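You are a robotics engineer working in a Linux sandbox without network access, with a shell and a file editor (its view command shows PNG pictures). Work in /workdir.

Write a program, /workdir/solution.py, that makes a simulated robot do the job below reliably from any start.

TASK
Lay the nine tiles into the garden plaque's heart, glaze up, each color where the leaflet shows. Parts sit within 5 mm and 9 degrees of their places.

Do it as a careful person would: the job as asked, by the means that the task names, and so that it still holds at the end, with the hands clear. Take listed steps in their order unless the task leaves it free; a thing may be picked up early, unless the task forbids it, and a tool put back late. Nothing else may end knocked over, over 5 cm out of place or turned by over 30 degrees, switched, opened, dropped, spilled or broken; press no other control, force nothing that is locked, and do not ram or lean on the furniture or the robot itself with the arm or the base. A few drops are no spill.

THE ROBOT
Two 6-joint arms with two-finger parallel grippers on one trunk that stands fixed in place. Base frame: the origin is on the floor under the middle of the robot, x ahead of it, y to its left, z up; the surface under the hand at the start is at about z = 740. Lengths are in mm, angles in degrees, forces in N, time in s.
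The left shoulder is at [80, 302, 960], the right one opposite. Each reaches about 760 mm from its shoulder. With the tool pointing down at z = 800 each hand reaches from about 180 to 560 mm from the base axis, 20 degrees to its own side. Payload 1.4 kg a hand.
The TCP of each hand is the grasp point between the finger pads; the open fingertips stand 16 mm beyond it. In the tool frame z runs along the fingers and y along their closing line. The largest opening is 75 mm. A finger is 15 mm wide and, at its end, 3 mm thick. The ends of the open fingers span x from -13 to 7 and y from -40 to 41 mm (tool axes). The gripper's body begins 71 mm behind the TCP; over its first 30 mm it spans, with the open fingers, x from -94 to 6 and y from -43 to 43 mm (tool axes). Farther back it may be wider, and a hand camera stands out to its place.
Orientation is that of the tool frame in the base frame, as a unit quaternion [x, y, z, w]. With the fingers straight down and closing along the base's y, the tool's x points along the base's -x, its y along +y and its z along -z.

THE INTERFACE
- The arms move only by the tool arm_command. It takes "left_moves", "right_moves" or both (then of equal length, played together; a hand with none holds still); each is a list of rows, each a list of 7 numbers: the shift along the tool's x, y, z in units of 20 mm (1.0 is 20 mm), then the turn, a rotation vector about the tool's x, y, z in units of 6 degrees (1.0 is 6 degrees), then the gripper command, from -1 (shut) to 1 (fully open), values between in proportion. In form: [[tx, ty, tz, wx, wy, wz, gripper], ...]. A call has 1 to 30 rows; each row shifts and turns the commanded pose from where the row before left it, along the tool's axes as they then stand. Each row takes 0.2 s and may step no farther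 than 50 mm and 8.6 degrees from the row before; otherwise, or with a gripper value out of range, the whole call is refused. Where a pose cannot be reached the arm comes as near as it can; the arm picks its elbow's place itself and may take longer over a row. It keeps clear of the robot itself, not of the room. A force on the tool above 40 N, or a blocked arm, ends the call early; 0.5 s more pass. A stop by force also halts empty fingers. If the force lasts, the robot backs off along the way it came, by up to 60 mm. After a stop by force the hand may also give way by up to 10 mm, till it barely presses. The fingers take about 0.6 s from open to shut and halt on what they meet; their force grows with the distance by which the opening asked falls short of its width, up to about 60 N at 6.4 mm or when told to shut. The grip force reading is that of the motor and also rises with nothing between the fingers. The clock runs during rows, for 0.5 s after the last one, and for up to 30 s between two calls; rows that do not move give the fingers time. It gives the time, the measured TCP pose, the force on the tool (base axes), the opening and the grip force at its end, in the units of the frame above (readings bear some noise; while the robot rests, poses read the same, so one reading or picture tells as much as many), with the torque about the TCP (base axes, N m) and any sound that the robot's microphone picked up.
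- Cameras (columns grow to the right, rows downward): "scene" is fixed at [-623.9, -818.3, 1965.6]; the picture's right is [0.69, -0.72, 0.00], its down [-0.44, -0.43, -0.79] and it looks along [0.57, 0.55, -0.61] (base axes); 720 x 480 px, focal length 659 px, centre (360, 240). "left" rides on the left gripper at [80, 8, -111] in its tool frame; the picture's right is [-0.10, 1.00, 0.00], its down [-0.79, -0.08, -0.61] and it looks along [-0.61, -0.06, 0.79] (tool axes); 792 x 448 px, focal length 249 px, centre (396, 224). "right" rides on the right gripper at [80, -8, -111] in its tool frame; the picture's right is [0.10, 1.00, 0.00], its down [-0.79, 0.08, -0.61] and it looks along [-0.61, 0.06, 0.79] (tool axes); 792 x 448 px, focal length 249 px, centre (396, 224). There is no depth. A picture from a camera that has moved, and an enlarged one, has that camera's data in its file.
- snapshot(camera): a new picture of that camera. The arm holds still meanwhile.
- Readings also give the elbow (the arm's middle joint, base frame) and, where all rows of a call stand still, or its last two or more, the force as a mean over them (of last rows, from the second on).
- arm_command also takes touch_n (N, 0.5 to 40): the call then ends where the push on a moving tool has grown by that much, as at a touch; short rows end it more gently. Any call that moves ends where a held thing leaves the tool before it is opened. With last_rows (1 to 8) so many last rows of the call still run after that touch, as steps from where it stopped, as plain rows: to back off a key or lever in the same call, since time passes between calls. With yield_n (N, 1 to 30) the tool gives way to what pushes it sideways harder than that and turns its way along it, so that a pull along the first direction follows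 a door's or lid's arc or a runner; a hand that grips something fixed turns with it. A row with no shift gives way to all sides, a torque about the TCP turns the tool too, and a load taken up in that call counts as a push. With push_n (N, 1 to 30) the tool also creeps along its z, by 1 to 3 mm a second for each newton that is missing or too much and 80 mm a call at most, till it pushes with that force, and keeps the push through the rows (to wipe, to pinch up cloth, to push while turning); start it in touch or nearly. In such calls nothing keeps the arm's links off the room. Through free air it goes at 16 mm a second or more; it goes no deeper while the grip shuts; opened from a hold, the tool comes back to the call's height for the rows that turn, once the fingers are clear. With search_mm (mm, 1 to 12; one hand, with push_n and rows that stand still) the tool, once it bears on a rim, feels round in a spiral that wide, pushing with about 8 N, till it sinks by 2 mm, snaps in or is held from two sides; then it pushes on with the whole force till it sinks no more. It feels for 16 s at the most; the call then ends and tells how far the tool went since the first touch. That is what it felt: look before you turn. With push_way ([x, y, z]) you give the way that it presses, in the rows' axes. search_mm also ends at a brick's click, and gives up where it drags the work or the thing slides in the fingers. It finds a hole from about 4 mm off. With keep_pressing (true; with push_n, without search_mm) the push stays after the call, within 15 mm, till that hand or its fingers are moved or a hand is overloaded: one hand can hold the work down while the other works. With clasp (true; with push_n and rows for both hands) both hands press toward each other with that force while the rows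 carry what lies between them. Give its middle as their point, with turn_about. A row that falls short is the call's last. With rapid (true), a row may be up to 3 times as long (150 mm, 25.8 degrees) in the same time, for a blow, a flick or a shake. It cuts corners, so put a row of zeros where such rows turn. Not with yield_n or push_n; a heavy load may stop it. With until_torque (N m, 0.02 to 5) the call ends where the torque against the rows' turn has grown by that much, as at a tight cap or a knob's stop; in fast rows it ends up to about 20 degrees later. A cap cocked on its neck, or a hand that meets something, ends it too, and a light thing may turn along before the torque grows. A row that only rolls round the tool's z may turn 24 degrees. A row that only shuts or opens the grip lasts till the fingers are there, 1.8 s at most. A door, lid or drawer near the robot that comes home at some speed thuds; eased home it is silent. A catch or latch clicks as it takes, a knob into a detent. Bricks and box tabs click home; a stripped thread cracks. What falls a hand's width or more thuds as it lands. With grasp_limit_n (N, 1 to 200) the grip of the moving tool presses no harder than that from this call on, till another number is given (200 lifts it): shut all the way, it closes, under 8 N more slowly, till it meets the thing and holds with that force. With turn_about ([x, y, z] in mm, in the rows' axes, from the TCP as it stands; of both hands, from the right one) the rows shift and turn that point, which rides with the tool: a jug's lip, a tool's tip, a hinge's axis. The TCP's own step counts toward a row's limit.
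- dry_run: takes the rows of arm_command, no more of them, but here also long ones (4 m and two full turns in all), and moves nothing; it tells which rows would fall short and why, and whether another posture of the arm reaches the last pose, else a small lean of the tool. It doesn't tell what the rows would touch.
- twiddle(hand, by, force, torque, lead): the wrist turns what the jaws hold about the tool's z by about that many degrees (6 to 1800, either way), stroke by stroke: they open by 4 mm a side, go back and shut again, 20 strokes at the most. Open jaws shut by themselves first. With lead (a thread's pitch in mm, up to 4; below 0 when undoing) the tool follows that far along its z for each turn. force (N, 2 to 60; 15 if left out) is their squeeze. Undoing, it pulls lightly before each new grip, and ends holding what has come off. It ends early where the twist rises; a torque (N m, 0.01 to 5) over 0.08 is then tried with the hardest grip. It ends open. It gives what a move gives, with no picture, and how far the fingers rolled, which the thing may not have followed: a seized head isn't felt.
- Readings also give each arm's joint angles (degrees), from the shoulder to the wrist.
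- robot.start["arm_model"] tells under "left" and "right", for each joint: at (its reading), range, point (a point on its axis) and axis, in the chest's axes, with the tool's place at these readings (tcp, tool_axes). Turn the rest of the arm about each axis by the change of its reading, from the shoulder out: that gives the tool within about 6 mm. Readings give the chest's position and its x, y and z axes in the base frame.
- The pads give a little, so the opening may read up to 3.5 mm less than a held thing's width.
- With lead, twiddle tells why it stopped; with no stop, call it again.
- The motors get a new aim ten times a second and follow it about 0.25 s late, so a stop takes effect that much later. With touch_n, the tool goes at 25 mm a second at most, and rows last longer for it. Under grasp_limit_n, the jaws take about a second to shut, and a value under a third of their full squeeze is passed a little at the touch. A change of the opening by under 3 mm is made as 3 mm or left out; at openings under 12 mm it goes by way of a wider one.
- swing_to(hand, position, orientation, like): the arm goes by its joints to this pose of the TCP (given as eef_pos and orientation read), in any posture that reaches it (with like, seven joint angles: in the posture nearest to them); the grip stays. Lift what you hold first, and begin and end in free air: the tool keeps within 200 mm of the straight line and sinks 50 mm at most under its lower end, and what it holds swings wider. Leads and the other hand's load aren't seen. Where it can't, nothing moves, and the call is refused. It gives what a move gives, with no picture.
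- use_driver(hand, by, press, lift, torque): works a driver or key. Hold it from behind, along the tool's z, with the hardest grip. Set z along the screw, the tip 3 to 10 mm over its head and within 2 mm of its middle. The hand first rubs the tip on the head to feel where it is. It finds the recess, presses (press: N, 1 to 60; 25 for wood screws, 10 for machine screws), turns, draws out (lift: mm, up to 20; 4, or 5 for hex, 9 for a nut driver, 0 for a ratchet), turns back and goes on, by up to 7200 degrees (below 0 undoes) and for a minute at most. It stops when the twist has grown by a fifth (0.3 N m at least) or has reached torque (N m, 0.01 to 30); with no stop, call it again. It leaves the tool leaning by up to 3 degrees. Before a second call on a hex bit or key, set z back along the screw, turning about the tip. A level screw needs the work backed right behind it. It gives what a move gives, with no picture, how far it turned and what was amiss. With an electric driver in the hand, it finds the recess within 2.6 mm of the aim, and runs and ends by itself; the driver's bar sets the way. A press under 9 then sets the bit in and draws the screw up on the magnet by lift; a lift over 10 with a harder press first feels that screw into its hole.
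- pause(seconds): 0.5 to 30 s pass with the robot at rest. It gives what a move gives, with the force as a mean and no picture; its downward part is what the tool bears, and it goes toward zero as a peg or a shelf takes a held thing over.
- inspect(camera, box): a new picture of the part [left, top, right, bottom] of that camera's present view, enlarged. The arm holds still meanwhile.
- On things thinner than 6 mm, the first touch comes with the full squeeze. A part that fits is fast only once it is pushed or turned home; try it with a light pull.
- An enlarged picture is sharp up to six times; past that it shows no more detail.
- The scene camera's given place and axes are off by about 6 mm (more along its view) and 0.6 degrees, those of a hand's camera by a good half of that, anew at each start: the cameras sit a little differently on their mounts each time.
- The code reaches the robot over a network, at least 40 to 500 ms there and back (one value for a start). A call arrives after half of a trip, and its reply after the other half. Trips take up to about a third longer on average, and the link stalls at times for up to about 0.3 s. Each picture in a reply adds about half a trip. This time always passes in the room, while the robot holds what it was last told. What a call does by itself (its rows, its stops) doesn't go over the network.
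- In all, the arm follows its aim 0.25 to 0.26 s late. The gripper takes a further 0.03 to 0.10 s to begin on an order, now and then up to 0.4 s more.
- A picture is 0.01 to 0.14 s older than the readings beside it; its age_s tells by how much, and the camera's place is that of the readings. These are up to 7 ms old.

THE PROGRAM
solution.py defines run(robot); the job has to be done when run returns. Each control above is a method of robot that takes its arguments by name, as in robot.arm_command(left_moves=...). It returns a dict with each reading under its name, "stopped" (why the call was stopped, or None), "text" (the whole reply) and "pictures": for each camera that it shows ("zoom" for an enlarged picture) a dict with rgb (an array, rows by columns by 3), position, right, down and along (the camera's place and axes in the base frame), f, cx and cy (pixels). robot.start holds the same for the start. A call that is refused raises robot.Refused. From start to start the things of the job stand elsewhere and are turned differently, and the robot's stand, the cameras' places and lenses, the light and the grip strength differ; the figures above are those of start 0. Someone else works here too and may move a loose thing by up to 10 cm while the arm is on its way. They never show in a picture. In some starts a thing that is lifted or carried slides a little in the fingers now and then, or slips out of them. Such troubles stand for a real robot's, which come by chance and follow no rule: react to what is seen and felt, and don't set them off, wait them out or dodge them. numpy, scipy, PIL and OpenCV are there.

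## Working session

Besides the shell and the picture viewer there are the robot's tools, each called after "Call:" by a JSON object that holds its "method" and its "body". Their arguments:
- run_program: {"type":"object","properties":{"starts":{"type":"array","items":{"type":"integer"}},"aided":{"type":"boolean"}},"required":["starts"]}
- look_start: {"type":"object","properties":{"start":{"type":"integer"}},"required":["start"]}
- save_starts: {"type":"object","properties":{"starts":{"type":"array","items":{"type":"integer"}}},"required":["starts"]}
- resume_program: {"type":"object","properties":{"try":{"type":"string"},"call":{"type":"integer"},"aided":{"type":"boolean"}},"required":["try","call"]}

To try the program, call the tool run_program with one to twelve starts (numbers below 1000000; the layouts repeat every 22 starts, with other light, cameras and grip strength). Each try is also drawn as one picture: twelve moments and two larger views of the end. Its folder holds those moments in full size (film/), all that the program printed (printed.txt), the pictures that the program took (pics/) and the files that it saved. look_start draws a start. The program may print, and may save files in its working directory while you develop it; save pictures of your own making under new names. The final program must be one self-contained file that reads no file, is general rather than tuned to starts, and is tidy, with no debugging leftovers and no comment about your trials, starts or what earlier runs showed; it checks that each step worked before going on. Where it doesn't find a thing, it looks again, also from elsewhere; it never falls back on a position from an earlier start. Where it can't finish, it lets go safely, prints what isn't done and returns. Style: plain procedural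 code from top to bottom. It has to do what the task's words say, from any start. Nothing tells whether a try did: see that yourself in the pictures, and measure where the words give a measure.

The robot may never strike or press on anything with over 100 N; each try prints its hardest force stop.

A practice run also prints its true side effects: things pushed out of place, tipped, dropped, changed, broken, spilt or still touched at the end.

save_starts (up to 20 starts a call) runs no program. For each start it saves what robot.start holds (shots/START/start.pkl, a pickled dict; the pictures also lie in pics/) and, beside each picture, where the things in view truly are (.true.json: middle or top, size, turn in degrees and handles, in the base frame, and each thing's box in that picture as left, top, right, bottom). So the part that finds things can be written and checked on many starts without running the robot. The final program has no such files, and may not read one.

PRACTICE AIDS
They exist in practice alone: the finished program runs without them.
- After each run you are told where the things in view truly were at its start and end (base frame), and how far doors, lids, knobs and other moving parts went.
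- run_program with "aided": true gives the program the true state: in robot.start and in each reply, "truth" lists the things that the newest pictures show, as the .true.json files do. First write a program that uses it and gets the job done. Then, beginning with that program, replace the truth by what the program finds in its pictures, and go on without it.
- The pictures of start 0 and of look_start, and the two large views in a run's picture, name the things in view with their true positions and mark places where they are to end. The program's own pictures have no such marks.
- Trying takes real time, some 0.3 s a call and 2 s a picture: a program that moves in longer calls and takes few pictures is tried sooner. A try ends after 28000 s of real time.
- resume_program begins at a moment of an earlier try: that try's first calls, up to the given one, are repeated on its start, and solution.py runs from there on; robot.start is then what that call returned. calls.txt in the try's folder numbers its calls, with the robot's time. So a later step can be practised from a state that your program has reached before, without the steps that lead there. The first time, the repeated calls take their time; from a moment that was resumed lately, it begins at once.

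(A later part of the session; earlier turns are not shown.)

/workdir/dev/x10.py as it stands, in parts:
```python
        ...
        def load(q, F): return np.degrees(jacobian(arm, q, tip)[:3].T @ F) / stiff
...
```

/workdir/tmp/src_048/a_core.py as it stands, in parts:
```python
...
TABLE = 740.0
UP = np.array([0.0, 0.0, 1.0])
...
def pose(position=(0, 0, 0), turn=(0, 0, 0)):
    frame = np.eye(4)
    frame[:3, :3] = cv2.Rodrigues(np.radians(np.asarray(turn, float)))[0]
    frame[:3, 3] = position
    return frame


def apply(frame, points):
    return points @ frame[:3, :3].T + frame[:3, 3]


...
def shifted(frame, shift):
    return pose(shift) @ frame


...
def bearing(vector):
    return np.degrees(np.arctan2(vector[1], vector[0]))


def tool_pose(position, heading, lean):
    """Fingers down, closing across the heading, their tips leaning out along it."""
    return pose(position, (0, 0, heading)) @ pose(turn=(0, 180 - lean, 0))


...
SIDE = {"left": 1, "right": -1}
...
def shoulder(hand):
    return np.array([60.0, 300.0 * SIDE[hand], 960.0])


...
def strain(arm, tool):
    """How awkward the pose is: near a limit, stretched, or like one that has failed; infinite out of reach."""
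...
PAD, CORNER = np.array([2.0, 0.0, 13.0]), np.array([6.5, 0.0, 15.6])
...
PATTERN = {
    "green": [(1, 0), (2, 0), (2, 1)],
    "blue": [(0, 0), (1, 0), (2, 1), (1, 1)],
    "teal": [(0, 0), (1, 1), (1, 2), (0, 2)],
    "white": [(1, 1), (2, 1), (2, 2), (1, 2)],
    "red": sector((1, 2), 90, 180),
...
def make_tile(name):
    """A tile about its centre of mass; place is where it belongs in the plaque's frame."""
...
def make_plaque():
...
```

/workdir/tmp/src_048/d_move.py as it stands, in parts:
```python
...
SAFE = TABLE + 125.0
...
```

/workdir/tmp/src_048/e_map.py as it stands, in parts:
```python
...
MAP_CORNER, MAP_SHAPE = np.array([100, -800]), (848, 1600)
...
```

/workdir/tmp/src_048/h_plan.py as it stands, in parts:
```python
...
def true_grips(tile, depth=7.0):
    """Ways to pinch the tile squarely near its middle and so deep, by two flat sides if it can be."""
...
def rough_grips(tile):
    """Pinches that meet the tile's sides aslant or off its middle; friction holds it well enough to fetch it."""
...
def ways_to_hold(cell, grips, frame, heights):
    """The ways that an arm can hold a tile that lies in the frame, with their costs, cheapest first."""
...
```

```bash
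cd /workdir && cat src/i_work.py; head -c 600 runs/049_start361/calls.txt; grep -n -i "reach" runs/049_start361/calls.txt | head
```

```text
# ---------------------------------------------------------------- handling the tiles

SQUEEZE = 45.0
HOVER = 30.0
CARRY = 52.0
EMPTY = 12.0
PRESS = np.array([0, 1.95, 0, 0, 0, 0])


def come_down(cell, arm, goal, hold):
    """Line up a frame that rides on the tool above the goal and lower it there."""
    trim(cell, arm, goal, hold, 1.5, np.inf)
    hoist(cell, arm, goal, hold)
    log('  down', between(tool_of(arm) @ hold, goal), 'lead', arm.aim - arm.q)


def confirm(cell, arm, tile, reach):
    """Make sure that the tile still lies within reach mm of its pose."""
    known = tile.pose
    tile.lost = locate(cell, arm, tile, SLIGHT_TURN, 1.6 * reach) < SEEN
    if tile.lost or np.abs(between(known, tile.pose)).max() > reach:
        raise Setback(f"the {tile.name} tile is not where it was seen")


def reach_down(cell, arm, tile, tip, opening, slack=np.inf):
    """Bring the fingertips, so far open, to a frame given in the tile's own, unless it has moved by over slack mm."""
    planned, arm.goal = tile.pose, tile.pose @ tip @ inverse(FINGERTIP)
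    fly(cell, arm, shifted(arm.goal, (SAFE - arm.goal[2, 3]) * UP), opening)
    confirm(cell, arm, tile, 15)
    travel(cell, arm, shifted(tile.pose @ tip @ inverse(FINGERTIP), HOVER * UP))
    confirm(cell, arm, tile, 8)
    if np.abs(between(planned, tile.pose)).max() > slack:
        raise Setback(f"the {tile.name} tile is not where it was seen")
    come_down(cell, arm, tile.pose @ tip, FINGERTIP)
    if arm.goal[2, 2] < -np.cos(np.radians(44)):
        confirm(cell, arm, tile, 6)
    trim(cell, arm, tile.pose @ tip, FINGERTIP, 1.5, 1.2)
    miss = between(tool_of(arm) @ FINGERTIP, tile.pose @ tip)
    log('  at rest', miss, 'lead', arm.aim - arm.q)
    if np.abs(miss[:3]).max() > (2.5 if opening else 4):
        raise Setback(f"the fingers did not come to rest at the {tile.name} tile")


def let_go(cell, arm):
    """Open the fingers a little and draw them straight up."""
    set_fingers(cell, arm, arm.width + 14)
    arm.held = None
    rise(cell, arm, SAFE)


def lift(cell, arm):
    bottom = apply(tool_of(arm) @ arm.hold, arm.held.corners)[:, 2].min()
    rise(cell, arm, tool_of(arm)[2, 3] + TABLE + CARRY - bottom)
    if arm.width < EMPTY:
        raise Setback(f"the {arm.held.name} tile slipped out of the fingers")


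def take(cell, tile, way):
    """Pinch the tile by the top of its sides and lift it."""
    arm, grip = way.arm, way.grip
    reach_down(cell, arm, tile, way.tool @ FINGERTIP, grip.opening)
    set_fingers(cell, arm, 0, grasp_limit_n=SQUEEZE)
    log('  closed', arm.width, round(grip.width, 1), DEV.reply[arm.hand + '_grasp_force'], between(tool_of(arm) @ FINGERTIP, tile.pose @ way.tool @ FINGERTIP))
    shallow = (tool_of(arm) @ FINGERTIP - tile.pose @ way.tool @ FINGERTIP)[2, 3] > 3
    if shallow or not (EMPTY if grip.rough else grip.width - 5) < arm.width < grip.width + 3 + 5 * grip.rough:
        tile.lost = True
        let_go(cell, arm)
        raise Setback(f"the fingers did not close on the {tile.name} tile")
    arm.held, arm.hold, tile.laid, tile.nudges = tile, inverse(tool_of(arm)) @ tile.pose, False, 0
    arm.hold[1, 3] -= apply(arm.hold, grip.point)[1]
    lift(cell, arm)


def release(cell, arm, frame, turns):
    """Let go of the tile, which should come to lie in the frame, and see how it does lie."""
    tile = arm.held
    tile.pose, tile.lost = frame, True
    let_go(cell, arm)
    tile.lost = locate(cell, arm, tile, turns, 15) < SEEN


def set_down(cell, arm, stop):
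    """Put the held tile down on the table."""
    arm.drift, arm.goal = np.zeros(6), stop @ inverse(arm.hold)
    travel(cell, arm, shifted(arm.goal, CARRY * UP))
    hoist(cell, arm, shifted(stop, -3 * UP), arm.hold)
    log('  set down', between(tool_of(arm) @ arm.hold, stop))
    release(cell, arm, settled(arm.held, tool_of(arm) @ arm.hold, TABLE), ANY_TURN)


def as_held(arm, turn=0):
    """The way that the arm holds its tile, taken as turned so much, and as the fingers are once it is let go."""
    return Record(arm=arm, tool=inverse(arm.hold @ pose(turn=(0, 0, turn))), hand=hand_points(arm.width + 10), cost=0)


def hover_over_place(cell, arm):
    """Carry the held tile over its place, level, and see how it and the plaque lie."""
    tile = arm.held
    for _ in range(4):
        place, heights = place_of(cell, tile), obstacles(cell, tile)
        cost, turn = min((awkwardness(as_held(arm, turn), shifted(place, (RELEASE + 8) * UP), heights), turn)
                         for turn in tile.turns)
        if cost == np.inf:
            break
        above, arm.hold = shifted(place, (RELEASE + HOVER + 5) * UP), arm.hold @ pose(turn=(0, 0, turn))
        arm.goal = shifted(place, RELEASE * UP) @ inverse(arm.hold)
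        travel(cell, arm, above @ inverse(arm.hold))
        see_held(cell, arm, 6)
        if np.abs(between(tile.pose, above)[3:]).max() < 3:
            return
    raise Setback(f"the {tile.name} tile does not come level over its place")


def lower_into_place(cell, arm):
    """Lower the held tile beside its neighbours and move it over its place; tells whether it came to rest there."""
    tile, way = arm.held, as_held(arm)
    entry, seat = seats(cell, tile)
    height = max(RELEASE, 2.5 - clearance(obstacles(cell, tile), apply(seat @ way.tool, way.hand)))
    come_down(cell, arm, shifted(entry, height * UP), arm.hold)
    trim(cell, arm, shifted(entry, height * UP), arm.hold, 2.5, 1.5)
    for count in range(8):
        see_held(cell, arm, 3)
        entry, seat = (shifted(frame, height * UP) for frame in seats(cell, tile))
        miss = between(tile.pose, seat)
        log('  miss', miss, 'lead', arm.aim - arm.q, 'height %.1f' % height)
        if np.hypot(*miss[3:5]) > 5.5:
            break
        fits = wall_gap(cell, tile, tile.pose) > min(1.1, wall_gap(cell, tile, seat) - 0.5)
        log('   gap %.1f' % wall_gap(cell, tile, tile.pose))
        if fits and max(np.hypot(*miss[:2]), 0.75 * abs(miss[5])) < 1 + 0.2 * count and miss[2] > -3.5:
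            return True
        if miss[2] < -3:
            trim(cell, arm, entry, arm.hold, 1.5, 1.5)
        trim(cell, arm, seat, arm.hold, 0.7, 1.5)
    return False


def lay(cell, arm):
    """Lay the held tile in its place."""
    tile, arm.drift = arm.held, np.zeros(6)
    for _ in range(2):
        hover_over_place(cell, arm)
        if lower_into_place(cell, arm):
            release(cell, arm, settled(tile, tile.pose, TABLE + FLOOR), SLIGHT_TURN)
            return
        lift(cell, arm)
    raise Setback(f"the {tile.name} tile did not come to rest over its place")


def move(cell, tile, way, stop):
    """Take the tile and lay it in its place, or put it down at the stop."""
    take(cell, tile, way)
    if stop is None:
        lay(cell, way.arm)
    else:
        set_down(cell, way.arm, stop)


def see_result(cell, arm, tile, shift, turns, reach):
    """Take the fingers up from a tile that they should have shifted so far, and see how it lies."""
    tile.pose, tile.lost = shifted(tile.pose, shift), True
    rise(cell, arm, SAFE)
    tile.lost = locate(cell, arm, tile, turns, reach) < SURE


def nudge(cell, tile, push):
    """Push the tile a little way with the side of a finger."""
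    arm = push.arm
    reach_down(cell, arm, tile, push.tip, push.opening, 1.5 + 0.3 * np.linalg.norm(push.stroke))
    tile.nudges += 1
    for share in np.linspace(0, 1, int(np.linalg.norm(push.stroke) / 5) + 2)[1:]:
        goal = shifted(tile.pose @ push.tip, share * push.stroke)
        trim(cell, arm, goal, FINGERTIP, 0.6 if share == 1 else 2, 2, rounds=5)
        log('  pushed', between(tool_of(arm) @ FINGERTIP, goal)[:3], 'lead', arm.aim - arm.q)
    trim(cell, arm, shifted(goal, -4 * direction(bearing(push.stroke))), FINGERTIP, 2, np.inf, rounds=3)
    see_result(cell, arm, tile, 0.5 * push.stroke, range(-30, 31, 5), 15)


def drag_along(cell, tile, drag):
    """Press the shut fingertips lightly on the tile's glaze and drag it a little way."""
    arm = drag.arm
    reach_down(cell, arm, tile, drag.tip, 0, 3)
    tile.nudges += 1
    send(cell, arm, [arm.aim + share * PRESS for share in (0.6, 0.8, 1, 1)])
    goal = shifted(tool_of(arm) @ FINGERTIP, drag.stroke)
    for _ in range(12):
        miss = between(tool_of(arm) @ FINGERTIP, goal) * (1, 1, 0, 0, 0, 0)
        log('  dragging', miss[:2], 'lead', arm.aim - arm.q, DEV.reply[arm.hand + '_ft_force'])
        if miss[:3] @ direction(bearing(drag.stroke)) < 0.7:
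            break
        step = np.linalg.solve(jacobian(arm, arm.q, FINGERTIP), 4 * miss / np.linalg.norm(miss))
        send(cell, arm, [within_limits(arm.aim + share * step) for share in (0.5, 1, 1)])
    send(cell, arm, [arm.q] * 3)
    log('  relaxed', between(tool_of(arm) @ FINGERTIP, goal)[:3])
    see_result(cell, arm, tile, 0.7 * drag.stroke, range(-30, 31, 5), 15)


def draw_nearer(cell, tile, pull):
    """Hook the shut fingers behind a far tile and draw it over the table toward the arm."""
    arm = pull.arm
    tile.pulls += 1
    reach_down(cell, arm, tile, pull.tip, 0)
    for share in np.linspace(0, 1, int(np.linalg.norm(pull.stroke) / 15) + 2)[1:]:
        goal = shifted(tile.pose @ pull.tip, share * pull.stroke)
        hoist(cell, arm, goal, FINGERTIP)
        log('  pulled', between(tool_of(arm) @ FINGERTIP, goal)[:3], 'lead', arm.aim - arm.q, DEV.reply[arm.hand + '_ft_force'])
        trim(cell, arm, goal, FINGERTIP, 8, 2.5, rounds=2)
    see_result(cell, arm, tile, 0.7 * pull.stroke, ANY_TURN, 35)


def clear_hand(cell, arm):
    """After a setback, note the pose that failed unless the tile just slipped, put down what is held, and rise."""
    take_readings(arm, cell.robot.pause(seconds=0.6))
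    if arm.goal is not None and not (arm.held and arm.width < EMPTY):
        arm.failures.append(arm.goal)
    for _ in range(3):
        with suppress(Setback):
            if arm.held and arm.width > EMPTY:
                lift(cell, arm)
                way, heights = as_held(arm), obstacles(cell, arm.held)
                stops = [stop for stop in free_stops(heights)
                         if awkwardness(way, shifted(stop, 9 * UP), heights) < np.inf]
                here = settled(arm.held, tool_of(arm) @ arm.hold, TABLE + FLOOR + THICK)
                set_down(cell, arm, min(stops, key=lambda stop: strain(arm, stop @ way.tool)
                                        + np.linalg.norm(between(here, stop)) / 100, default=here))
    if arm.held:
        arm.held.pose, arm.held.lost = settled(arm.held, tool_of(arm) @ arm.hold, TABLE), True
        let_go(cell, arm)
    rise(cell, arm, SAFE)
1 0.5 s inspect
2 9.0 s arm_command
3 12.9 s arm_command
4 13.9 s swing_to
5 14.1 s snapshot
6 30.7 s arm_command
7 31.6 s swing_to
8 31.9 s snapshot
9 38.4 s arm_command
10 39.3 s swing_to
11 39.5 s snapshot
12 46.0 s arm_command
13 46.9 s swing_to
14 47.1 s snapshot
15 53.4 s arm_command
16 57.0 s arm_command
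17 57.9 s swing_to
18 58.1 s snapshot
19 65.5 s arm_command
20 66.4 s swing_to
21 66.6 s snapshot
22 73.1 s arm_command
23 74.0 s swing_to
24 74.2 s snapshot
25 80.8 s arm_command
26 81.7 s swing_to
27 82.0 s snapshot
28 85.5 s arm_command
29 86.4 s swing_to
30 86.6 s snapshot
31 92.5 s
```

```bash
cd /workdir && cat dev/build.sh dev/final.sh; ls dev; cat dev/x24.py; cat dev/x0.py; cat dev/hooks.py 2>/dev/null | head -120
```

```text
#!/bin/bash
cd /workdir && cat src/[a-w]_*.py dev/harness.py dev/$1.py > solution.py && python3 -m py_compile solution.py
#!/bin/bash
# builds the tidy program into $1 (default solution.py)
cd /workdir; out=${1:-solution.py}
cat src/HEAD.txt src/[a-w]_*.py | grep -v -E "^\s*(if .*: )?log\(" > $out
python3 -c "
import re,sys
s=open('$out').read(); open('$out','w').write(re.sub(r'\n+(# -----)',r'\n\n\n\1',s).rstrip()+'\n')"
python3 -m py_compile $out
python3 - $out <<'P'
import ast,sys,re,builtins
src=open(sys.argv[1]).read(); tree=ast.parse(src); L=src.split('\n')
print(len(L),'lines')
for i,l in enumerate(L,1):
    if len(l)>120: print('long',i,len(l),l.strip()[:50])
    if re.search(r'\b(DEV|log)\b',l) or l!=l.rstrip(): print('dev',i,l)
loads=[n.id for n in ast.walk(tree) if isinstance(n,ast.Name) and isinstance(n.ctx,ast.Load)]
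for n in tree.body:
    names=[n.name] if isinstance(n,(ast.FunctionDef,ast.ClassDef)) else [a.asname or a.name for a in n.names] if isinstance(n,(ast.Import,ast.ImportFrom)) else [x.id for t in getattr(n,'targets',[]) for x in ast.walk(t) if isinstance(x,ast.Name)]
    for m in names:
        if m not in loads and m!='run': print('unused',m)
    if isinstance(n,ast.FunctionDef):
        ld={x.id for x in ast.walk(n) if isinstance(x,ast.Name) and isinstance(x.ctx,ast.Load)}
        st={x.id for x in ast.walk(n) if isinstance(x,ast.Name) and isinstance(x.ctx,ast.Store)}|{a.arg for a in n.args.args}
        if st-ld-{'_'}: print('unused local',n.name,st-ld-{'_'})
        if L[n.lineno-2].strip() or L[n.lineno-3].strip(): print('spacing',n.name)
print('blank runs',[src[:m.start()].count('\n') for m in re.finditer(r'\n{4,}',src)])
P
bench1.py
build.sh
cal0.py
cal1.py
cal2.py
cal3.py
col0.py
core.py
ds_col.py
ds_held.py
ed.py
final.sh
harness.py
kin0.py
kin1.py
lib0.py
load.py
mot0.py
plot.py
rel.py
seg.sh
st1.py
sum.sh
t1.py
t10.py
t11.py
t12.py
t13.py
t14.py
t15.py
t16.py
t17.py
t18.py
t19.py
t2.py
t20.py
t21.py
t22.py
t23.py
t24.py
t25.py
t26.py
t27.py
t28.py
t29.py
t3.py
t30.py
t31.py
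t32.py
t33.py
t34.py
t35.py
t36.py
t37.py
t38.py
t39.py
t4.py
t40.py
t41.py
t42.py
t43.py
t44.py
t45.py
t46.py
t47.py
t48.py
t49.py
t5.py
t50.py
t51.py
t52.py
t53.py
t54.py
t55.py
t56.py
t57.py
t58.py
t59.py
t6.py
t7.py
t8.py
t9.py
vis.py
x0.py
x1.py
x10.py
x11.py
x12.py
x13.py
x14.py
x15.py
x16.py
x17.py
x18.py
x19.py
x2.py
x20.py
x21.py
x22.py
x24.py
x3.py
x4.py
x5.py
x6.py
x7.py
x8.py
x9.py
CASES = {962: ('041_start228', 443, 'yellow'), 293: ('037_start117', 113, 'green'), 916: ('037_start125', 421, 'purple'), 838: ('037_start112', 407, 'pink'), 1260: ('041_start237', 540, 'purple')}
def run(robot):
    run_, call, name = CASES[min(CASES, key=lambda t: abs(t - robot.start['time_s']))]
    cell = resumed(robot, run_, call)
    for t in cell.tiles:
        fresh = make_tile(t.name)
        for k, v in vars(fresh).items():
            if k not in ('pose', 'laid', 'lost'): setattr(t, k, v)
    cell.plaque.lost = False
    tile = [t for t in cell.tiles if t.name == name][0]
    global LIMIT; LIMIT = 9999
    try:
        for k in range(12):
            if in_place(cell, tile) or not attempt(cell, advance, tile): break
    except Exception:
        log(traceback.format_exc()); print('EXC', traceback.format_exc()[-300:])
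    dump(cell)
```

```bash
cd /workdir && cat src/f_watch.py; cat dev/t54.py; grep -n "pause" runs/049_start361/calls.txt; ls runs/049_start361/pics | wc -l
```

```text
# ---------------------------------------------------------------- looking closely

def bodies_of(cell):
    return [cell.plaque, *cell.tiles]


def surroundings(tile, frame, margin):
    ring = arc((0, 0), np.hypot(*tile.outline.T).max() + margin, 0, 315, 45)
    return frame[:3, 3] + prism(ring, -THICK / 2, THICK / 2)


def follow_camera(arm, view):
    """Take the fitted camera's word for where the hand is."""
    arm.drift = arm.drift + between(tool_of(arm), view.camera @ inverse(arm.mount))


def on_plaque(cell, tile):
    return np.hypot(*(tile.pose - cell.plaque.pose)[:2, 3]) < RADIUS


def see_plaque(cell, arm):
    """Find where the hand is from the plaque's edges, and then how the laid tiles lie."""
    plaque, bodies = cell.plaque, bodies_of(cell)
    view = look(cell, arm, apply(plaque.pose, plaque.corners))
    windows = narrowing(view, plaque.pose[:3, 3], 8)
    score = best_camera(view, plaque, cameras_near(view, plaque), 3 * CALIBRATED, bodies, windows)
    log('  plaque', round(score, 2), between(tool_of(arm), view.camera @ inverse(arm.mount)), 'drift', arm.drift[:3])
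    if score < SEEN:
        plaque.lost = True
        raise Setback("the plaque is not where it was seen")
    follow_camera(arm, view)
    if arm.held:
        arm.held.pose = tool_of(arm) @ arm.hold
    for tile in cell.tiles:
        if tile.laid and mostly_shown(view, tile, bodies):
            known = tile.pose
            frames = [known] + search(view, tile, known, range(-3, 4, 3), 5)[:1]
            if best_fit(view, tile, frames, 2 * LEVEL, FIXED, bodies, narrowing(view, known[:3, 3], 2)) < SURE:
                tile.pose = known
            if np.abs(between(known, tile.pose)).max() > 1: log('    moved', tile.name, between(known, tile.pose)[[0, 1, 5]], 'place', between(place_of(cell, tile), turned_like(tile, tile.pose, plaque.pose))[[0, 1, 5]])


def see_held(cell, arm, reach):
    """Find where the hand is over the plaque, and how the tile sits in it if that is within reach mm of how it sat."""
    tile = arm.held
    tile.pose = tool_of(arm) @ arm.hold
    see_plaque(cell, arm)
    view, tool, known = look(cell, arm, surroundings(tile, tile.pose, 2 * reach)), tool_of(arm), tile.pose
    # The fingers stand beside the tile and hide none of it; gleams on its creases would mislead about its distance.
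    view.free[3:-3, 3:-3], view.creases = 1, False
    pad = apply(tool, PAD)
    frames = [known, shifted(known, -UP)] + search(view, tile, known, SLIGHT_TURN, reach)[:1]
    for angles in (), (-6, 6, -14, 14):
        frames += [pose(pad, angle * tool[:3, 1]) @ pose(-pad) @ frame for angle in angles for frame in frames[::2]]
        score = best_fit(view, tile, frames, 3 * FREE, FIXED, bodies_of(cell), narrowing(view, pad, reach / 2))
        if score > 0.88:
            break
    log('  held', tile.name, round(score, 2), between(known, tile.pose), 'lvl', tile.pose[2, :2] * 57.3, 'depth %.1f' % (THICK / 2 - apply(inverse(tile.pose) @ tool, CORNER)[2]))
    if score < SEEN:
        tile.pose = known
        raise Setback(f"the {tile.name} tile is not seen in the fingers")
    arm.hold = inverse(tool) @ tile.pose


def ground(heights, tile, frame, scale):
    """The heights under the tile's outline, scaled about its middle."""
    return heights_at(heights, apply(frame, scale * tile.brim))


def let_down(view, tile, frame, level):
    """The frame settled on the level, along the line of sight."""
    pixel, frame = project(view, frame[None, :3, 3])[0][0], settled(tile, frame, level)
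    frame[:3, 3] = at_level(view, pixel, frame[2, 3])
    return frame


def fit_resting(cell, view, tile, turns, reach, camera_spread):
    """Fit the tile resting on any level that is under it."""
    heights, frames, levels = relief(cell, tile), [], TABLE + np.array([0, FLOOR, THICK, RIM, FLOOR + THICK])
    starts = [let_down(view, tile, tile.pose, level) for level in levels]
    shares = [np.mean(np.abs(ground(heights, tile, start, 0.85) - level) < 1) for start, level in zip(starts, levels)]
    for start, share in zip(starts, shares):
        if share >= min(0.25, max(shares)):
            frames += [start] + search(view, tile, start, turns, reach)[:3]
    return best_fit(view, tile, frames, 6 * LEVEL, camera_spread, bodies_of(cell), narrowing(view, start[:3, 3], 2.5))


def fit_propped(cell, view, tile, known, turns, score):
    """Put a tilted fit in place of the flat one, whose score is given, if the picture clearly favours it."""
    heights, flat, frames = relief(cell, tile), tile.pose, [tile.pose, known]
    if max(ground(heights, tile, frame, 1.2).max() for frame in frames) == TABLE:
        return score
    windows = narrowing(view, flat[:3, 3], 3)
    if score < 0.9 and not standing(tile):
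        start = let_down(view, tile, known, ground(heights, tile, flat, 1).mean() + 3)
        for angle in range(0, 360, 45):
            frames += [nudged(flat, np.r_[0, 0, rise, tilt * direction(angle)]) for rise, tilt in ((3, 7), (7, 16))]
            beside = shifted(start, (6 + angle % 90 / 6) * direction(angle))
            frames += search(view, tile, beside, turns, 16, partial(tipped, heights, tile))[:2]
    tilted = best_fit(view, tile, frames, 3 * FREE, FIXED, bodies_of(cell), windows)
    log('  propped? flat %.2f tilted %.2f' % (score, tilted), between(flat, tile.pose))
    if tilted < score + 0.05:
        tile.pose = flat
        return score
    flat = let_down(view, tile, tile.pose, np.quantile(ground(heights, tile, tile.pose, 0.85), 0.5, method="nearest"))
    raised = apply(tile.pose - flat, tile.corners)[:, 2]
    if np.ptp(raised) < 3.5 and np.abs(raised).min() < 4.5:
        best_fit(view, tile, [flat], 6 * LEVEL, FIXED, bodies_of(cell), windows)
    return tilted


def fit_tumbled(cell, view, tile, known, score, reach, camera_spread):
    """Put another side down than in the present fit, whose score is given, if the picture clearly favours it."""
    best = (score, view.camera, tile.pose)
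    for rest in tile.rests:
        if best[0] < 0.93:
            view.camera, tile.pose = view.given, pose(known[:3, 3] - rest[:3, 3]) @ rest
            score = fit_resting(cell, view, tile, ANY_TURN, reach, camera_spread)
            if standing(tile):
                score = best_fit(view, tile, [tile.pose], 2 * FREE, FIXED, bodies_of(cell), (12, 8, 5, 3, 2))
            score *= colour_match(view, tile)
            log('    rest', tile.name, rest[2], round(score, 2))
            best = (score, view.camera, tile.pose) if score > max(best[0] + 0.05, SURE) else best
    score, view.camera, tile.pose = best
    return score


def locate(cell, arm, tile, turns, reach):
    """Look closely for a tile within reach mm of its pose and bring that up to date; gives how sure it is."""
    near = on_plaque(cell, tile)
    if near:
        see_plaque(cell, arm)
    view, known, tile.laid = look(cell, arm, surroundings(tile, tile.pose, reach)), tile.pose, False
    camera_spread = FIXED if near else CALIBRATED
    score = fit_resting(cell, view, tile, turns, reach, camera_spread)
    score = fit_propped(cell, view, tile, known, turns, score)
    if turns == ANY_TURN:
        score = fit_tumbled(cell, view, tile, known, score * colour_match(view, tile), reach, camera_spread)
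    log('  locate', tile.name, round(score, 2), between(known, tile.pose), 'cam', between(tool_of(arm) @ arm.mount, view.camera)[:3], 'place', between(cell.plaque.pose @ tile.place, turned_like(tile, tile.pose, cell.plaque.pose))[[0, 1, 2, 5]] if near else '', 'up %.1f' % tile.pose[2, 2])
    if score < SEEN or wrong_side_up(view, tile):
        tile.pose = known if score < SEEN else known @ OVERTURNED
        return 0.0
    follow_camera(arm, view)
    tile.pose = turned_like(tile, tile.pose, known)
    tile.laid = np.abs(apply(tile.pose, at_height(tile.outline, -THICK / 2))[:, 2] - TABLE - FLOOR).max() < 1
    return score
import cv2,glob,json,numpy as np,sys
run=sys.argv[1]; a,b,step=map(int,sys.argv[2:5])
F=[f for f in sorted(glob.glob(f'/workdir/runs/{run}/pics/*.png')) if a<=int(f.split('/')[-1][:3])<=b][::step]
ims=[]
for f in F:
    im=np.ascontiguousarray(cv2.resize(cv2.imread(f),(480,272),interpolation=cv2.INTER_AREA)[::-1,::-1]); cv2.putText(im,f.split('/')[-1][:-4],(4,18),0,.6,(0,255,255),2); ims.append(im)
ims+=[ims[0]*0]*(-len(ims)%4)
cv2.imwrite('/workdir/tmp/a.png',np.vstack([np.hstack(ims[i:i+4]) for i in range(0,len(ims),4)])); print(len(F))
187:187 440.8 s pause
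189:189 445.2 s pause
214:214 502.3 s pause
216:216 507.6 s pause
220:220 517.8 s pause
221:221 519.1 s pause
432
```

```bash
cd /workdir && cat dev/harness.py; sed -n 180,232p runs/049_start361/calls.txt | tr '\n' ';'; echo; ls runs/049_start361/pics/*.png | awk -F/ '{print $4}' | awk -F_ '$1>195 && $1<275' | tr '\n' ' '; python3 dev/t54.py 049_start361 200 262 1
```

```text
# ==== dev harness
import resource, pickle, time, traceback
from copy import deepcopy
np.set_printoptions(precision=2, suppress=True, linewidth=200)
DEV = Record(looks=[], file=open('log.txt', 'w'), t=0.0, truth=None, reply=None, calls=0, moves=[], marks={}, off={})
def log(*a):
    print('%6.1f' % DEV.t, *a, file=DEV.file, flush=True)
class Spy:
    def __init__(self, robot):
        self.r, self.start, self.Refused = robot, robot.start, robot.Refused
    def __getattr__(self, name):
        def call(**kw):
            reply = getattr(self.r, name)(**kw)
            DEV.calls += 1
            DEV.t = reply.get('time_s', DEV.t)
            if reply.get('truth') is not None: DEV.truth = reply['truth']
            if name == 'arm_command':
                DEV.reply = reply
                extra = [l for l in reply['text'].split('\n') if not l.startswith(('left_', 'right_', 'chest', 'time_s')) and 'joints allow' not in l and 'stops so far' not in l]
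                if reply['stopped'] or extra: log('TEXT', reply['stopped'], extra)
            return reply
        return call
_look, _send = look, send
def send(cell, arm, aims, **kw):
    q, aim = arm.q, arm.aim
    _send(cell, arm, aims, **kw)
    DEV.moves.append(dict(t=DEV.t, call=DEV.calls, hand=arm.hand, q0=q, aim0=aim, q=arm.q, aim=arm.aim, n=len(aims), width=arm.width, force=DEV.reply[arm.hand + '_ft_force'], by=traceback.extract_stack()[-2].name + '/' + traceback.extract_stack()[-3].name))
BIN = open('looks.bin', 'wb')
def stash(data):
    at = BIN.tell(); BIN.write(data.tobytes()); BIN.flush()
    return at, len(data)
def look(cell, arm, around=None):
    view = _look(cell, arm, around)
    DEV.looks.append(dict(t=DEV.t, call=DEV.calls, hand=arm.hand, q=arm.q.copy(), width=arm.width, f=view.f, centre=view.centre, camera=view.camera,
        mount=arm.mount, png=stash(cv2.imencode('.jpg', view.image[..., ::-1], [cv2.IMWRITE_JPEG_QUALITY, 98, cv2.IMWRITE_JPEG_SAMPLING_FACTOR, cv2.IMWRITE_JPEG_SAMPLING_FACTOR_444])[1]), jpg=True, truth=DEV.truth, view=view,
        poses={b.name: b.pose for b in [cell.plaque, *cell.tiles]}, laid=[t.name for t in cell.tiles if t.laid], held=arm.held and arm.held.name, hold=arm.hold))
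    if len(DEV.looks) > 1 and 'view' in DEV.looks[-2]:
        DEV.looks[-2].update(fitted=DEV.looks[-2].pop('view').camera)
    log('look', len(DEV.looks) - 1, arm.hand, 'f=%d' % view.f, 'call', DEV.calls)
    return view
def dump(cell):
    if DEV.looks and 'view' in DEV.looks[-1]: DEV.looks[-1].update(fitted=DEV.looks[-1].pop('view').camera)
    pickle.dump(dict(looks=DEV.looks, moves=DEV.moves, marks=DEV.marks, arms=[vars(a) for a in cell.arms], poses={b.name: b.pose for b in [cell.plaque, *cell.tiles]}), open('log.pkl', 'wb'))
def mark(cell, name):
    DEV.marks[DEV.calls] = deepcopy(dict(arms=cell.arms, plaque=cell.plaque, tiles=cell.tiles, charted=cell.charted, lenses={h: {k: v for k, v in p.items()} for h, p in cell.robot.start['pictures'].items()} if not DEV.marks else None))
    log('MARK', name, 'call', DEV.calls, 'cpu %.0f' % time.process_time(), 'mem %d' % (resource.getrusage(resource.RUSAGE_SELF).ru_maxrss / 1024))
def begin(cell):
    cell.robot = Spy(cell.robot); DEV.cell = cell
def resumed(robot, run, call):
    marks = pickle.load(open('/workdir/runs/%s/log.pkl' % run, 'rb'))['marks']
    robot = Spy(robot); robot.start = dict(pictures=marks[min(marks)]['lenses']); DEV.calls = call
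    m = marks[call]
    for a in m['arms']: a.gains = getattr(a, 'gains', np.ones(3))
    for a in m['arms']: a.goal, a.failures = None, []
    for t in m['tiles']: t.rests, t.brim = make_tile(t.name).rests, make_tile(t.name).brim
    DEV.cell = Record(robot=robot, arms=m['arms'], plaque=m['plaque'], tiles=m['tiles'], survey=[], charted=m['charted'])
    return DEV.cell
LIMIT = 2000
_advance, _run = advance, run
def advance(cell, tile):
    mark(cell, tile.name)
    assert DEV.t < LIMIT, 'dev time limit'
    return _advance(cell, tile)
def run(robot):
    try:
        _run(robot)
    except Exception:
        log(traceback.format_exc()); print('EXC', traceback.format_exc()[-300:])
    log('END cpu %.0f' % time.process_time(), 'mem %d' % (resource.getrusage(resource.RUSAGE_SELF).ru_maxrss / 1024))
    dump(DEV.cell)
180 426.9 s inspect;181 427.7 s inspect;182 434.4 s arm_command;183 435.3 s swing_to;184 435.5 s inspect;185 438.6 s arm_command;186 438.8 s inspect;187 440.8 s pause;188 443.9 s arm_command;189 445.2 s pause;190 448.4 s arm_command;191 449.3 s swing_to;192 449.4 s snapshot;193 449.8 s inspect;194 460.9 s arm_command;195 465.8 s arm_command;196 471.6 s arm_command;197 477.4 s arm_command;198 478.3 s swing_to;199 478.5 s inspect;200 481.3 s arm_command;201 481.5 s inspect;202 483.6 s arm_command;203 486.0 s arm_command;204 486.2 s inspect;205 488.4 s arm_command;206 490.0 s arm_command;207 491.7 s arm_command;208 493.2 s arm_command;209 494.8 s arm_command;210 496.5 s arm_command;211 498.0 s arm_command;212 499.6 s arm_command;213 501.0 s arm_command;214 502.3 s pause;215 506.2 s arm_command;216 507.6 s pause;217 514.7 s arm_command;218 515.7 s swing_to;219 515.9 s inspect;220 517.8 s pause;221 519.1 s pause;222 536.1 s arm_command;223 541.9 s arm_command;224 547.8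 s arm_command;225 548.7 s swing_to;226 548.9 s inspect;227 551.8 s arm_command;228 552.0 s inspect;229 554.2 s arm_command;230 555.7 s arm_command;231 558.0 s arm_command;232 558.2 s inspect;
202_zoom.png 203_zoom.png 207_zoom.png 208_zoom.png 212_zoom.png 213_zoom.png 216_zoom.png 218_zoom.png 225_right.png 226_zoom.png 233_zoom.png 235_zoom.png 238_zoom.png 254_zoom.png 262_zoom.png 264_zoom.png 268_zoom.png 274_zoom.png 15
```

View /workdir/tmp/a.png

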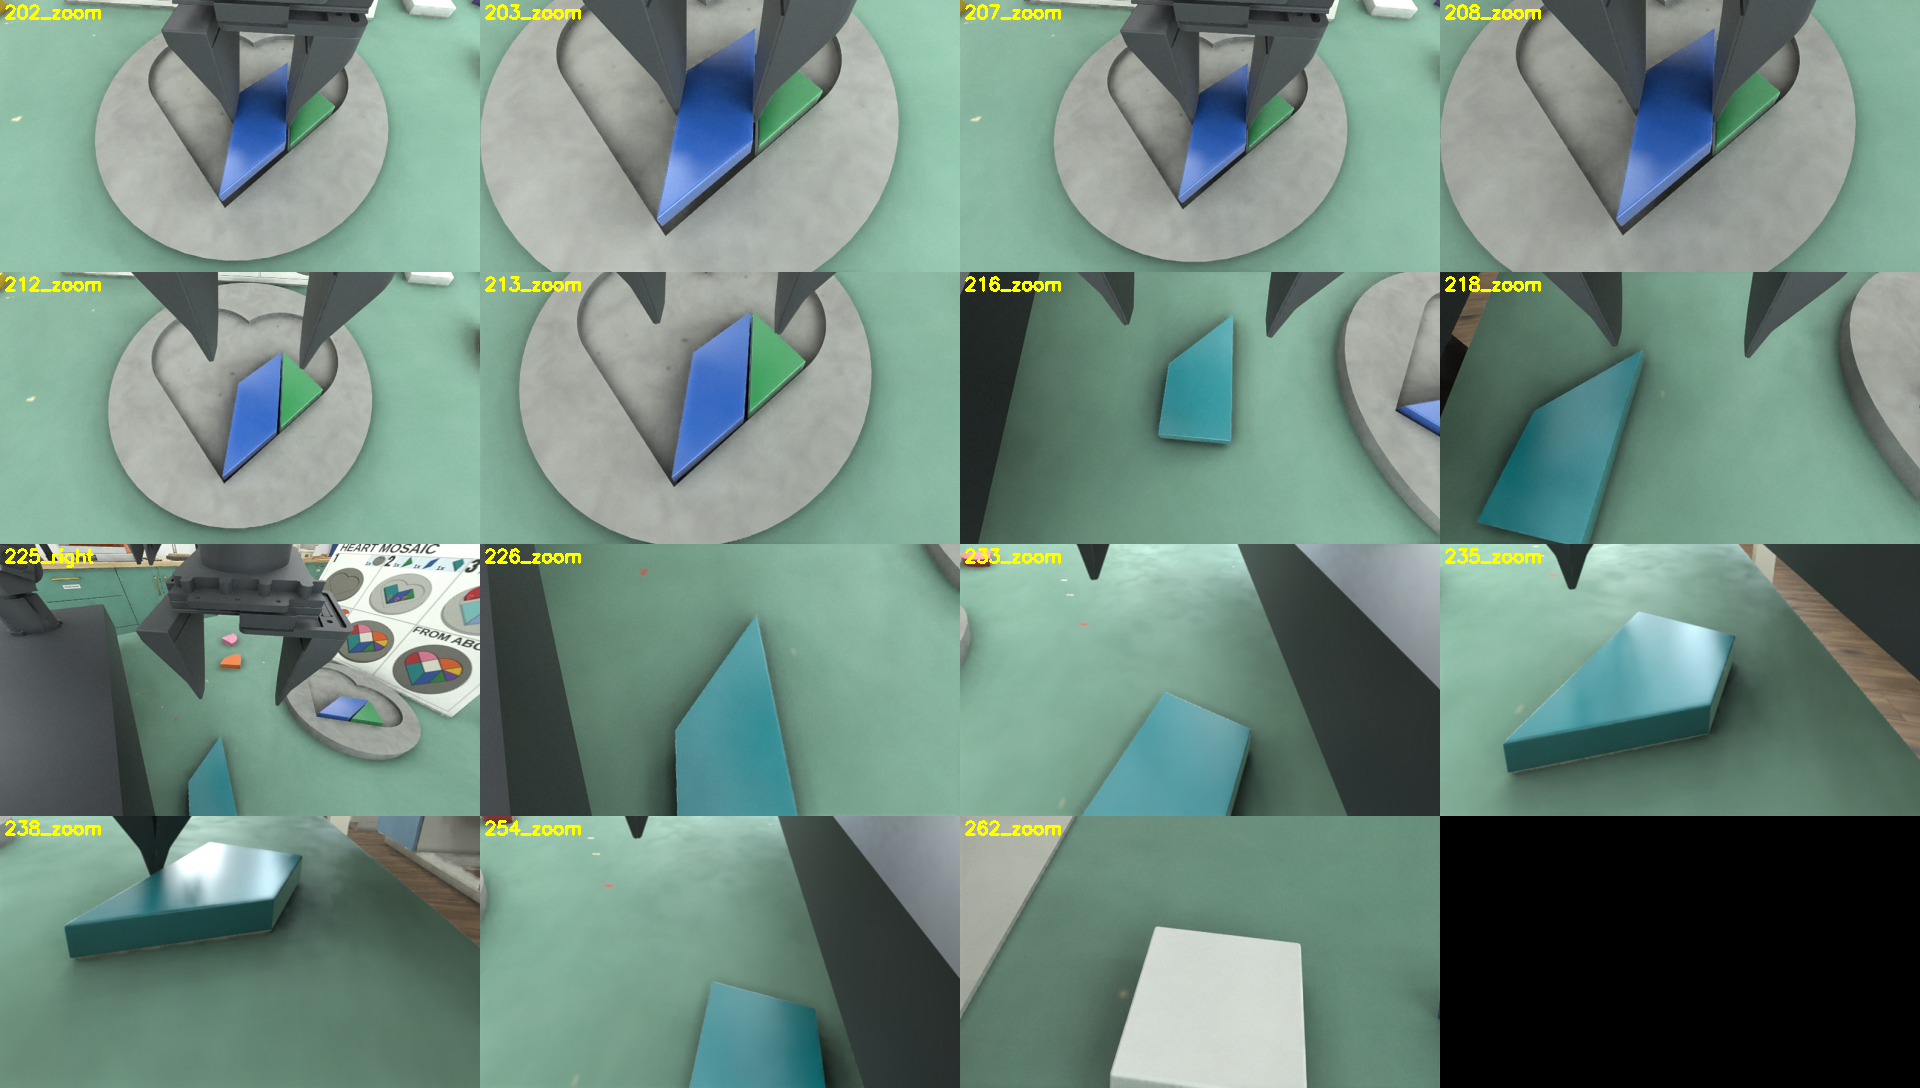

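```bash
cd /workdir && cat dev/load.py dev/st1.py | head -80; grep -n "def viewpoint" -A12 src/*.py; grep -n "def make_tile" -A28 src/a_core.py; cat dev/x22.py; grep -l dry_run dev/x*.py
```

```text
import glob,pickle,json,time,sys,os
for _f in sorted(glob.glob('/workdir/src/[a-w]_*.py')): exec(compile(open(_f).read(),_f,'exec'),globals())
np.set_printoptions(precision=2,suppress=True,linewidth=190)
def camera_of(p):
    out = np.eye(4)
    out[:3] = np.c_[p["right"], p["down"], p["along"], p["position"]]
    out[:3, :3] = Rotation.from_matrix(out[:3, :3]).as_matrix()
    return out
def draw(view, bodies, name=None, scale=2, others=None):
    im = cv2.resize(view.image.astype(np.uint8), None, fx=scale, fy=scale, interpolation=cv2.INTER_CUBIC)
    bodies=[b for b in bodies if b.pose is not None]
    for body in bodies:
        rows = visible_edges(view, body, [b for b in (others or bodies) if b.name!='fingers'])
        if not len(rows): continue
        _, pixels, normal, _ = edge_geometry(view, body.pose, rows)
        offset, weight = find_edges(view, pixels, normal, 3)
        for u, o, w in zip(pixels, offset, weight):
            cv2.circle(im, tuple(((u + .5) * scale).astype(int)), 1, (0, 255, 0) if abs(o) < 1.2 and w > .3 else (255, 0, 0), -1)
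    if name: save(im,name)
    return im
def save(im,name): cv2.imwrite('/workdir/tmp/' + name + '.png', np.ascontiguousarray(im[..., ::-1]))
def sheet(ims,cols,name):
    ims=list(ims);ims+=[ims[0]*0]*(-len(ims)%cols)
    save(np.vstack([np.hstack(ims[i:i+cols]) for i in range(0,len(ims),cols)]),name)
def truth(s):
    T={}
    for c in('scene','left','right'):
        for t in json.load(open(f'/workdir/shots/{s%22}/pics/000_{c}.true.json'))['things']: T[t['name'].split()[0] if 'tile' in t['name'] else t['name']]=t
    return T
def load_run(d):
    R=pickle.load(open(glob.glob(f'/workdir/runs/{d}/log.pkl')[0],'rb'));R['arms']={a['hand']:Record(**a) for a in R['arms']}
    for a in R['arms'].values(): a.drift=np.zeros(6)
    if isinstance(R['looks'][0]['png'],tuple):
        blob=np.fromfile(f'/workdir/runs/{d}/looks.bin',np.uint8)
        for e in R['looks']: e['png']=blob[e['png'][0]:sum(e['png'])]
    return R
def view_of(R,i,final=True):
    e=R['looks'][i];arm=R['arms'][e['hand']]
    cam=tool_at(arm,e['q'])@arm.mount if final else e['camera']
    return make_view(dict(rgb=cv2.imdecode(e['png'],1)[...,::-1] if e.get('jpg') else cv2.imdecode(e['png'],1),f=e['f'],cx=e['centre'][0]+.5,cy=e['centre'][1]+.5),cam,cam@inverse(arm.mount if final else e['mount']),e['width'])

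def log(*a): print(*a)
def scene_at(R,i,after=True):
    """view, plaque, tiles as fitted after look i"""
    v=view_of(R,i,False);e=R['looks'][i]
    if after: v.camera=e['fitted']
    P=(R['looks'][i+1]['poses'] if i+1<len(R['looks']) else R['poses']) if after else e['poses']
    B=[make_plaque()]+[make_tile(n) for n in PATTERN]
    for b in B: b.pose=P[b.name]; b.laid=b.name in e['laid']
    if e['held'] and after:
        n=R['looks'][min(i+1,len(R['looks'])-1)]
        for b in B:
            if b.name==e['held']: b.pose=v.camera@inverse(e['mount'])@(n['hold'] if n['hand']==e['hand'] else e['hold'])
    return v,B
def show(run,ids,cols=2,marks=True):
    R=load_run(run);ims=[]
    for i in ids:
        v,B=scene_at(R,i);im=draw(v,B if marks else [],scale=1)
        im=np.ascontiguousarray(cv2.resize(im,(792,448))[::-1,::-1]);cv2.putText(im,str(i),(5,25),0,.8,(255,255,0),2);ims.append(im)
    sheet(ims,cols,'a')
def moves(run,t0,t1):
    R=load_run(run)
    for m in R['moves']:
        if t0<=m['t']<=t1:
            a=R['arms'][m['hand']];a.drift=np.zeros(6)
            print('%.1f %-18s n%2d'%(m['t'],m['by'][:18],m['n']),'z %.1f aimz %.1f'%(tool_at(a,m['q'])[2,3],tool_at(a,m['aim'])[2,3]),'dq',m['q']-m['q0'],'lead',m['aim']-m['q'],'F',np.array(m['force']))
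    print(m['q'])

def nominal_mount(hand):
    s = SIDE[hand]
    along, right = (v / np.linalg.norm(v) for v in (np.array([-80, -8 * s, 104]), np.array([-0.1 * s, 1, 0])))
    frame = pose((80, 8 * s, -111))
    frame[:3, :3] = np.c_[right, np.cross(along, right), along]
    return frame



def pick(R,t,k=0):
    return max(i for i,e in enumerate(R['looks']) if e['t']<=t+0.06)+k
def gallery(items,cols=2,marks=True,size=(792,448)):
src/e_learn.py:19:def viewpoint(target, distance, heading, lean):
src/e_learn.py-20-    """A tool pose whose camera has the target clear of the fingers."""
src/e_learn.py-21-    tool = tool_pose((0, 0, 0), heading, lean)
src/e_learn.py-22-    return shifted(tool, target - apply(tool, np.array([80, 0, -111]) + distance * np.array([-0.26, 0, 0.966])))
src/e_learn.py-23-
src/e_learn.py-24-
src/e_learn.py-25-def sight_fingers(cell, arm):
src/e_learn.py-26-    """Find how the camera sits on the hand from where it sees the open fingers."""
src/e_learn.py-27-    fingers = make_fingers(arm.width)
src/e_learn.py-28-    tips = np.array([(6, y, z) for y in (-52, 52) for z in (-8, 24)], float)
src/e_learn.py-29-    view = look(cell, arm, apply(tool_of(arm), tips))
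src/e_learn.py-30-    view.free[3:-3, 3:-3] = 1
src/e_learn.py-31-    tries = []
233:def make_tile(name):
234-    """A tile about its centre of mass; place is where it belongs in the plaque's frame."""
235-    outline = inset(UNIT * np.array(PATTERN[name], float), GROUT)
236-    moments = cv2.moments(outline.astype(np.float32))
237-    middle = np.array([moments["m10"], moments["m01"]]) / moments["m00"]
238-    outline = outline - middle
239-    corners = prism(outline, -THICK / 2, THICK / 2)
240-    turns = [turn for turn in (0, 90, 180, 270)
241-             if cdist(apply(pose(turn=(0, 0, turn)), corners), corners).min(1).max() < 0.5]
242-    return Record(name=name, outline=outline, corners=corners, planes=hull_planes(corners), turns=turns,
243-                  edges=tile_edges(outline, 1), back_edges=tile_edges(outline, -1),
244-                  brim=outline_points(outline, 4)[0], rests=rests_of(outline, len(turns)),
245-                  place=pose((*(middle - TIP / 2 ** 0.5), FLOOR + THICK / 2)), radius=(moments["m00"] / np.pi) ** 0.5,
246-                  height=THICK / 2, pose=None, laid=False, lost=True, steps=0, nudges=0, pulls=0)
247-
248-
249-def settled(tile, frame, level):
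250-    """The frame let down on the level, in the nearest attitude in which the tile can rest."""
251-    rest = max(tile.rests, key=lambda rest: rest[2, :3] @ frame[2, :3])
252-    return pose((*frame[:2, 3], level), (0, 0, bearing((frame @ inverse(rest))[:3, 0]))) @ rest
253-
254-
255-def standing(tile):
256-    return abs(tile.pose[2, 2]) < 0.5
257-
258-
259-def footprint(tile, frame):
260-    corners = apply(frame, tile.corners)[:, :2]
261-    return corners[ConvexHull(corners).vertices]
LIMIT = 2600
# seats are spoilt by up to 4.5 mm so that tiles need correcting; side pushes are off for every other start
_seats, _lay, _pushes = seats, lay, pushes
DEV.rng, DEV.spoil, DEV.spoilt = None, None, set()
def seats(cell, tile):
    frames = _seats(cell, tile)
    return frames if DEV.spoil is None else [shifted(f, DEV.spoil) for f in frames]
def lay(cell, arm):
    if DEV.rng is None:
        DEV.rng = np.random.default_rng(int(abs(cell.robot.start['left_eef_pos'][0] * 100) + cell.robot.start['pictures']['left']['rgb'].sum()))
    if arm.held.name not in DEV.spoilt and DEV.rng.random() < 0.6:
        DEV.spoil = DEV.rng.uniform(2.5, 5) * direction(DEV.rng.uniform(0, 360))
        log('SETBACK spoil', arm.held.name, DEV.spoil[:2].round(1))
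    DEV.spoilt.add(arm.held.name)
    try:
        _lay(cell, arm)
    finally:
        DEV.spoil = None
def pushes(tile, target):
    return []
dev/x11.py
dev/x19.py
dev/x3.py
```

```bash
cd /workdir && python3 - <<'EOF'
import json,numpy as np,cv2
def hit(n,uv,z):
    j=json.load(open(f'runs/049_start361/pics/{n}.json')); im=cv2.imread(f'runs/049_start361/pics/{n}.png'); H,W=im.shape[:2]
    u,v=W-uv[0]*W/480,H-uv[1]*H/272
    d=np.array(j['along'])+np.array(j['right'])*(u-j['cx'])/j['f']+np.array(j['down'])*(v-j['cy'])/j['f']
    p=np.array(j['position']); return (p+d*(z-p[2])/d[2]).round()
print('216',[hit('216_zoom',(u-960,v-272),755) for u,v in((1232,316),(1168,366),(1159,435),(1230,440))])
print('218',[hit('218_zoom',(u-1440,v-272),755) for u,v in((1642,351),(1534,411),(1479,521))])
print('233',[hit('233_zoom',(u-960,v-544),755) for u,v in((1166,692),(1249,729))])
print('254',[hit('254_zoom',(u-480,v-816),755) for u,v in((713,982),(815,1009))])
print('table edge',[hit('235_zoom',(u-1440,v-544),740) for u,v in((1745,560),(1915,735))])
for z in (870,880,890,900): print('plate',z,[hit('225_right',(u,v-544),z) for u,v in((104,606),(122,815))])
EOF
```

```text
216 [array([321.,  14., 755.]), array([258., -25., 755.]), array([247., -75., 755.]), array([295., -86., 755.])]
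218 [array([255., -23., 755.]), array([192., -55., 755.]), array([ 177., -103.,  755.])]
233 [array([ 230., -151.,  755.]), array([ 181., -128.,  755.])]
254 [array([ 219., -134.,  755.]), array([ 166., -124.,  755.])]
table edge [array([ 122., -321.,  740.]), array([124., -92., 740.])]
plate 870 [array([170., 422., 870.]), array([165., -92., 870.])]
plate 880 [array([173., 371., 880.]), array([168., -97., 880.])]
plate 890 [array([176., 319., 890.]), array([ 172., -101.,  890.])]
plate 900 [array([179., 267., 900.]), array([ 175., -106.,  900.])]
```

```bash
cd /workdir && cat > dev/t60.py <<'EOF'
exec(open('/workdir/dev/load.py').read())
arms=[Record(hand=h,zero=np.zeros(6),stand=np.zeros(3),drift=np.zeros(6),failures=[]) for h in SIDE]
def best(point):
    o=[]
    for arm,turn,lean,bank in product(arms,(0,-25,25,-50,50,-75,75),(0,8,21,32,42),(0,-15,15,-30,30,-45,45)):
        tool=tool_pose((0,0,0),bearing(point-shoulder(arm.hand))+turn,lean)@pose(turn=(bank,0,0))
        tool=shifted(tool,point-apply(tool,CORNER))
        c=max(strain(arm,tool),strain(arm,shifted(tool,(SAFE-tool[2,3])*UP)))+(lean/30)**2+abs(turn)/60+(bank/30)**2
        o.append((c,arm.hand[0],turn,lean,bank))
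    return min(o)
for x in (150,170,190,210,230,250):
    print(x,' '.join('%4.1f %s%3d/%2d/%3d|'%best(np.array([x,y,757.])) for y in (0,-60,-120,-180,-240,-300,-360,-420)))
# where do true/rough grips exist
cell=Record(arms=arms,plaque=make_plaque(),tiles=[make_tile(n) for n in PATTERN],charted=np.ones(np.array(MAP_SHAPE)//4,bool))
cell.plaque.pose=pose((515,0,740),(0,0,-45))
heights=np.full(MAP_SHAPE,TABLE,np.float32)
for name in ('teal','blue','green','purple'):
    t=[t for t in cell.tiles if t.name==name][0]
    G=true_grips(t)+rough_grips(t)[::3]
    for x in (190,220,250):
        print(name,x,[sum(bool(ways_to_hold(cell,G,pose((x,y,747.5),(0,0,a)),heights)) for a in range(0,360,60)) for y in (0,-120,-240,-360)])
EOF
time python3 dev/t60.py
```

```text
150  inf l-75/ 0/-45|  4.7 r  0/ 0/-45|  inf l-75/ 0/-45|  inf l-75/ 0/-45|  inf l-75/ 0/-45|  inf l-75/ 0/-45|  inf l-75/ 0/-45|  inf l-75/ 0/-45|
170  2.2 l  0/ 0/ 45|  2.6 r  0/ 0/-45|  3.6 l  0/ 8/ 45|  3.0 r 25/ 0/-45|  4.6 r 50/ 0/-45|  4.5 r-75/ 0/ 45|  4.6 r-50/ 0/ 45|  3.0 r-25/ 0/ 45|
190  1.3 l  0/ 0/ 30|  1.0 l  0/ 0/ 30|  1.8 l  0/ 8/ 30|  1.5 r 25/ 0/-30|  2.5 r 50/ 0/-30|  3.0 r-75/ 0/ 30|  2.5 r-50/ 0/ 30|  1.5 r-25/ 0/ 30|
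210  1.0 l  0/ 0/ 30|  1.0 l  0/ 0/ 30|  1.1 l  0/ 8/ 30|  1.4 r 25/ 0/-30|  1.2 r 50/ 0/-15|  2.1 r-75/ 0/ 15|  1.2 r-50/ 0/ 15|  1.4 r-25/ 0/ 30|
230  0.2 l  0/ 0/ 15|  0.2 l  0/ 0/ 15|  0.3 l  0/ 8/ 15|  0.7 r 25/ 0/-15|  1.1 r 50/ 0/-15|  1.5 r-75/ 0/ 15|  1.1 r-50/ 0/ 15|  0.7 r-25/ 0/ 15|
250  0.2 l  0/ 0/ 15|  0.0 l  0/ 0/  0|  0.2 r  0/ 0/-15|  0.7 r 25/ 0/-15|  0.7 r 25/ 0/-15|  1.1 r-50/ 0/ 15|  0.7 r-25/ 0/ 15|  0.7 r-25/ 0/ 15|
teal 190 [0, 1, 0, 0]
teal 220 [6, 4, 4, 2]
teal 250 [6, 6, 6, 6]
blue 190 [0, 0, 0, 0]
blue 220 [6, 6, 6, 6]
blue 250 [6, 6, 6, 6]
green 190 [0, 0, 0, 0]
green 220 [6, 6, 6, 3]
green 250 [6, 6, 6, 6]
purple 190 [0, 0, 0, 0]
purple 220 [6, 6, 3, 5]
purple 250 [6, 6, 6, 6]
real	4m7.257s
user	3m54.559s
sys	0m0.283s
```

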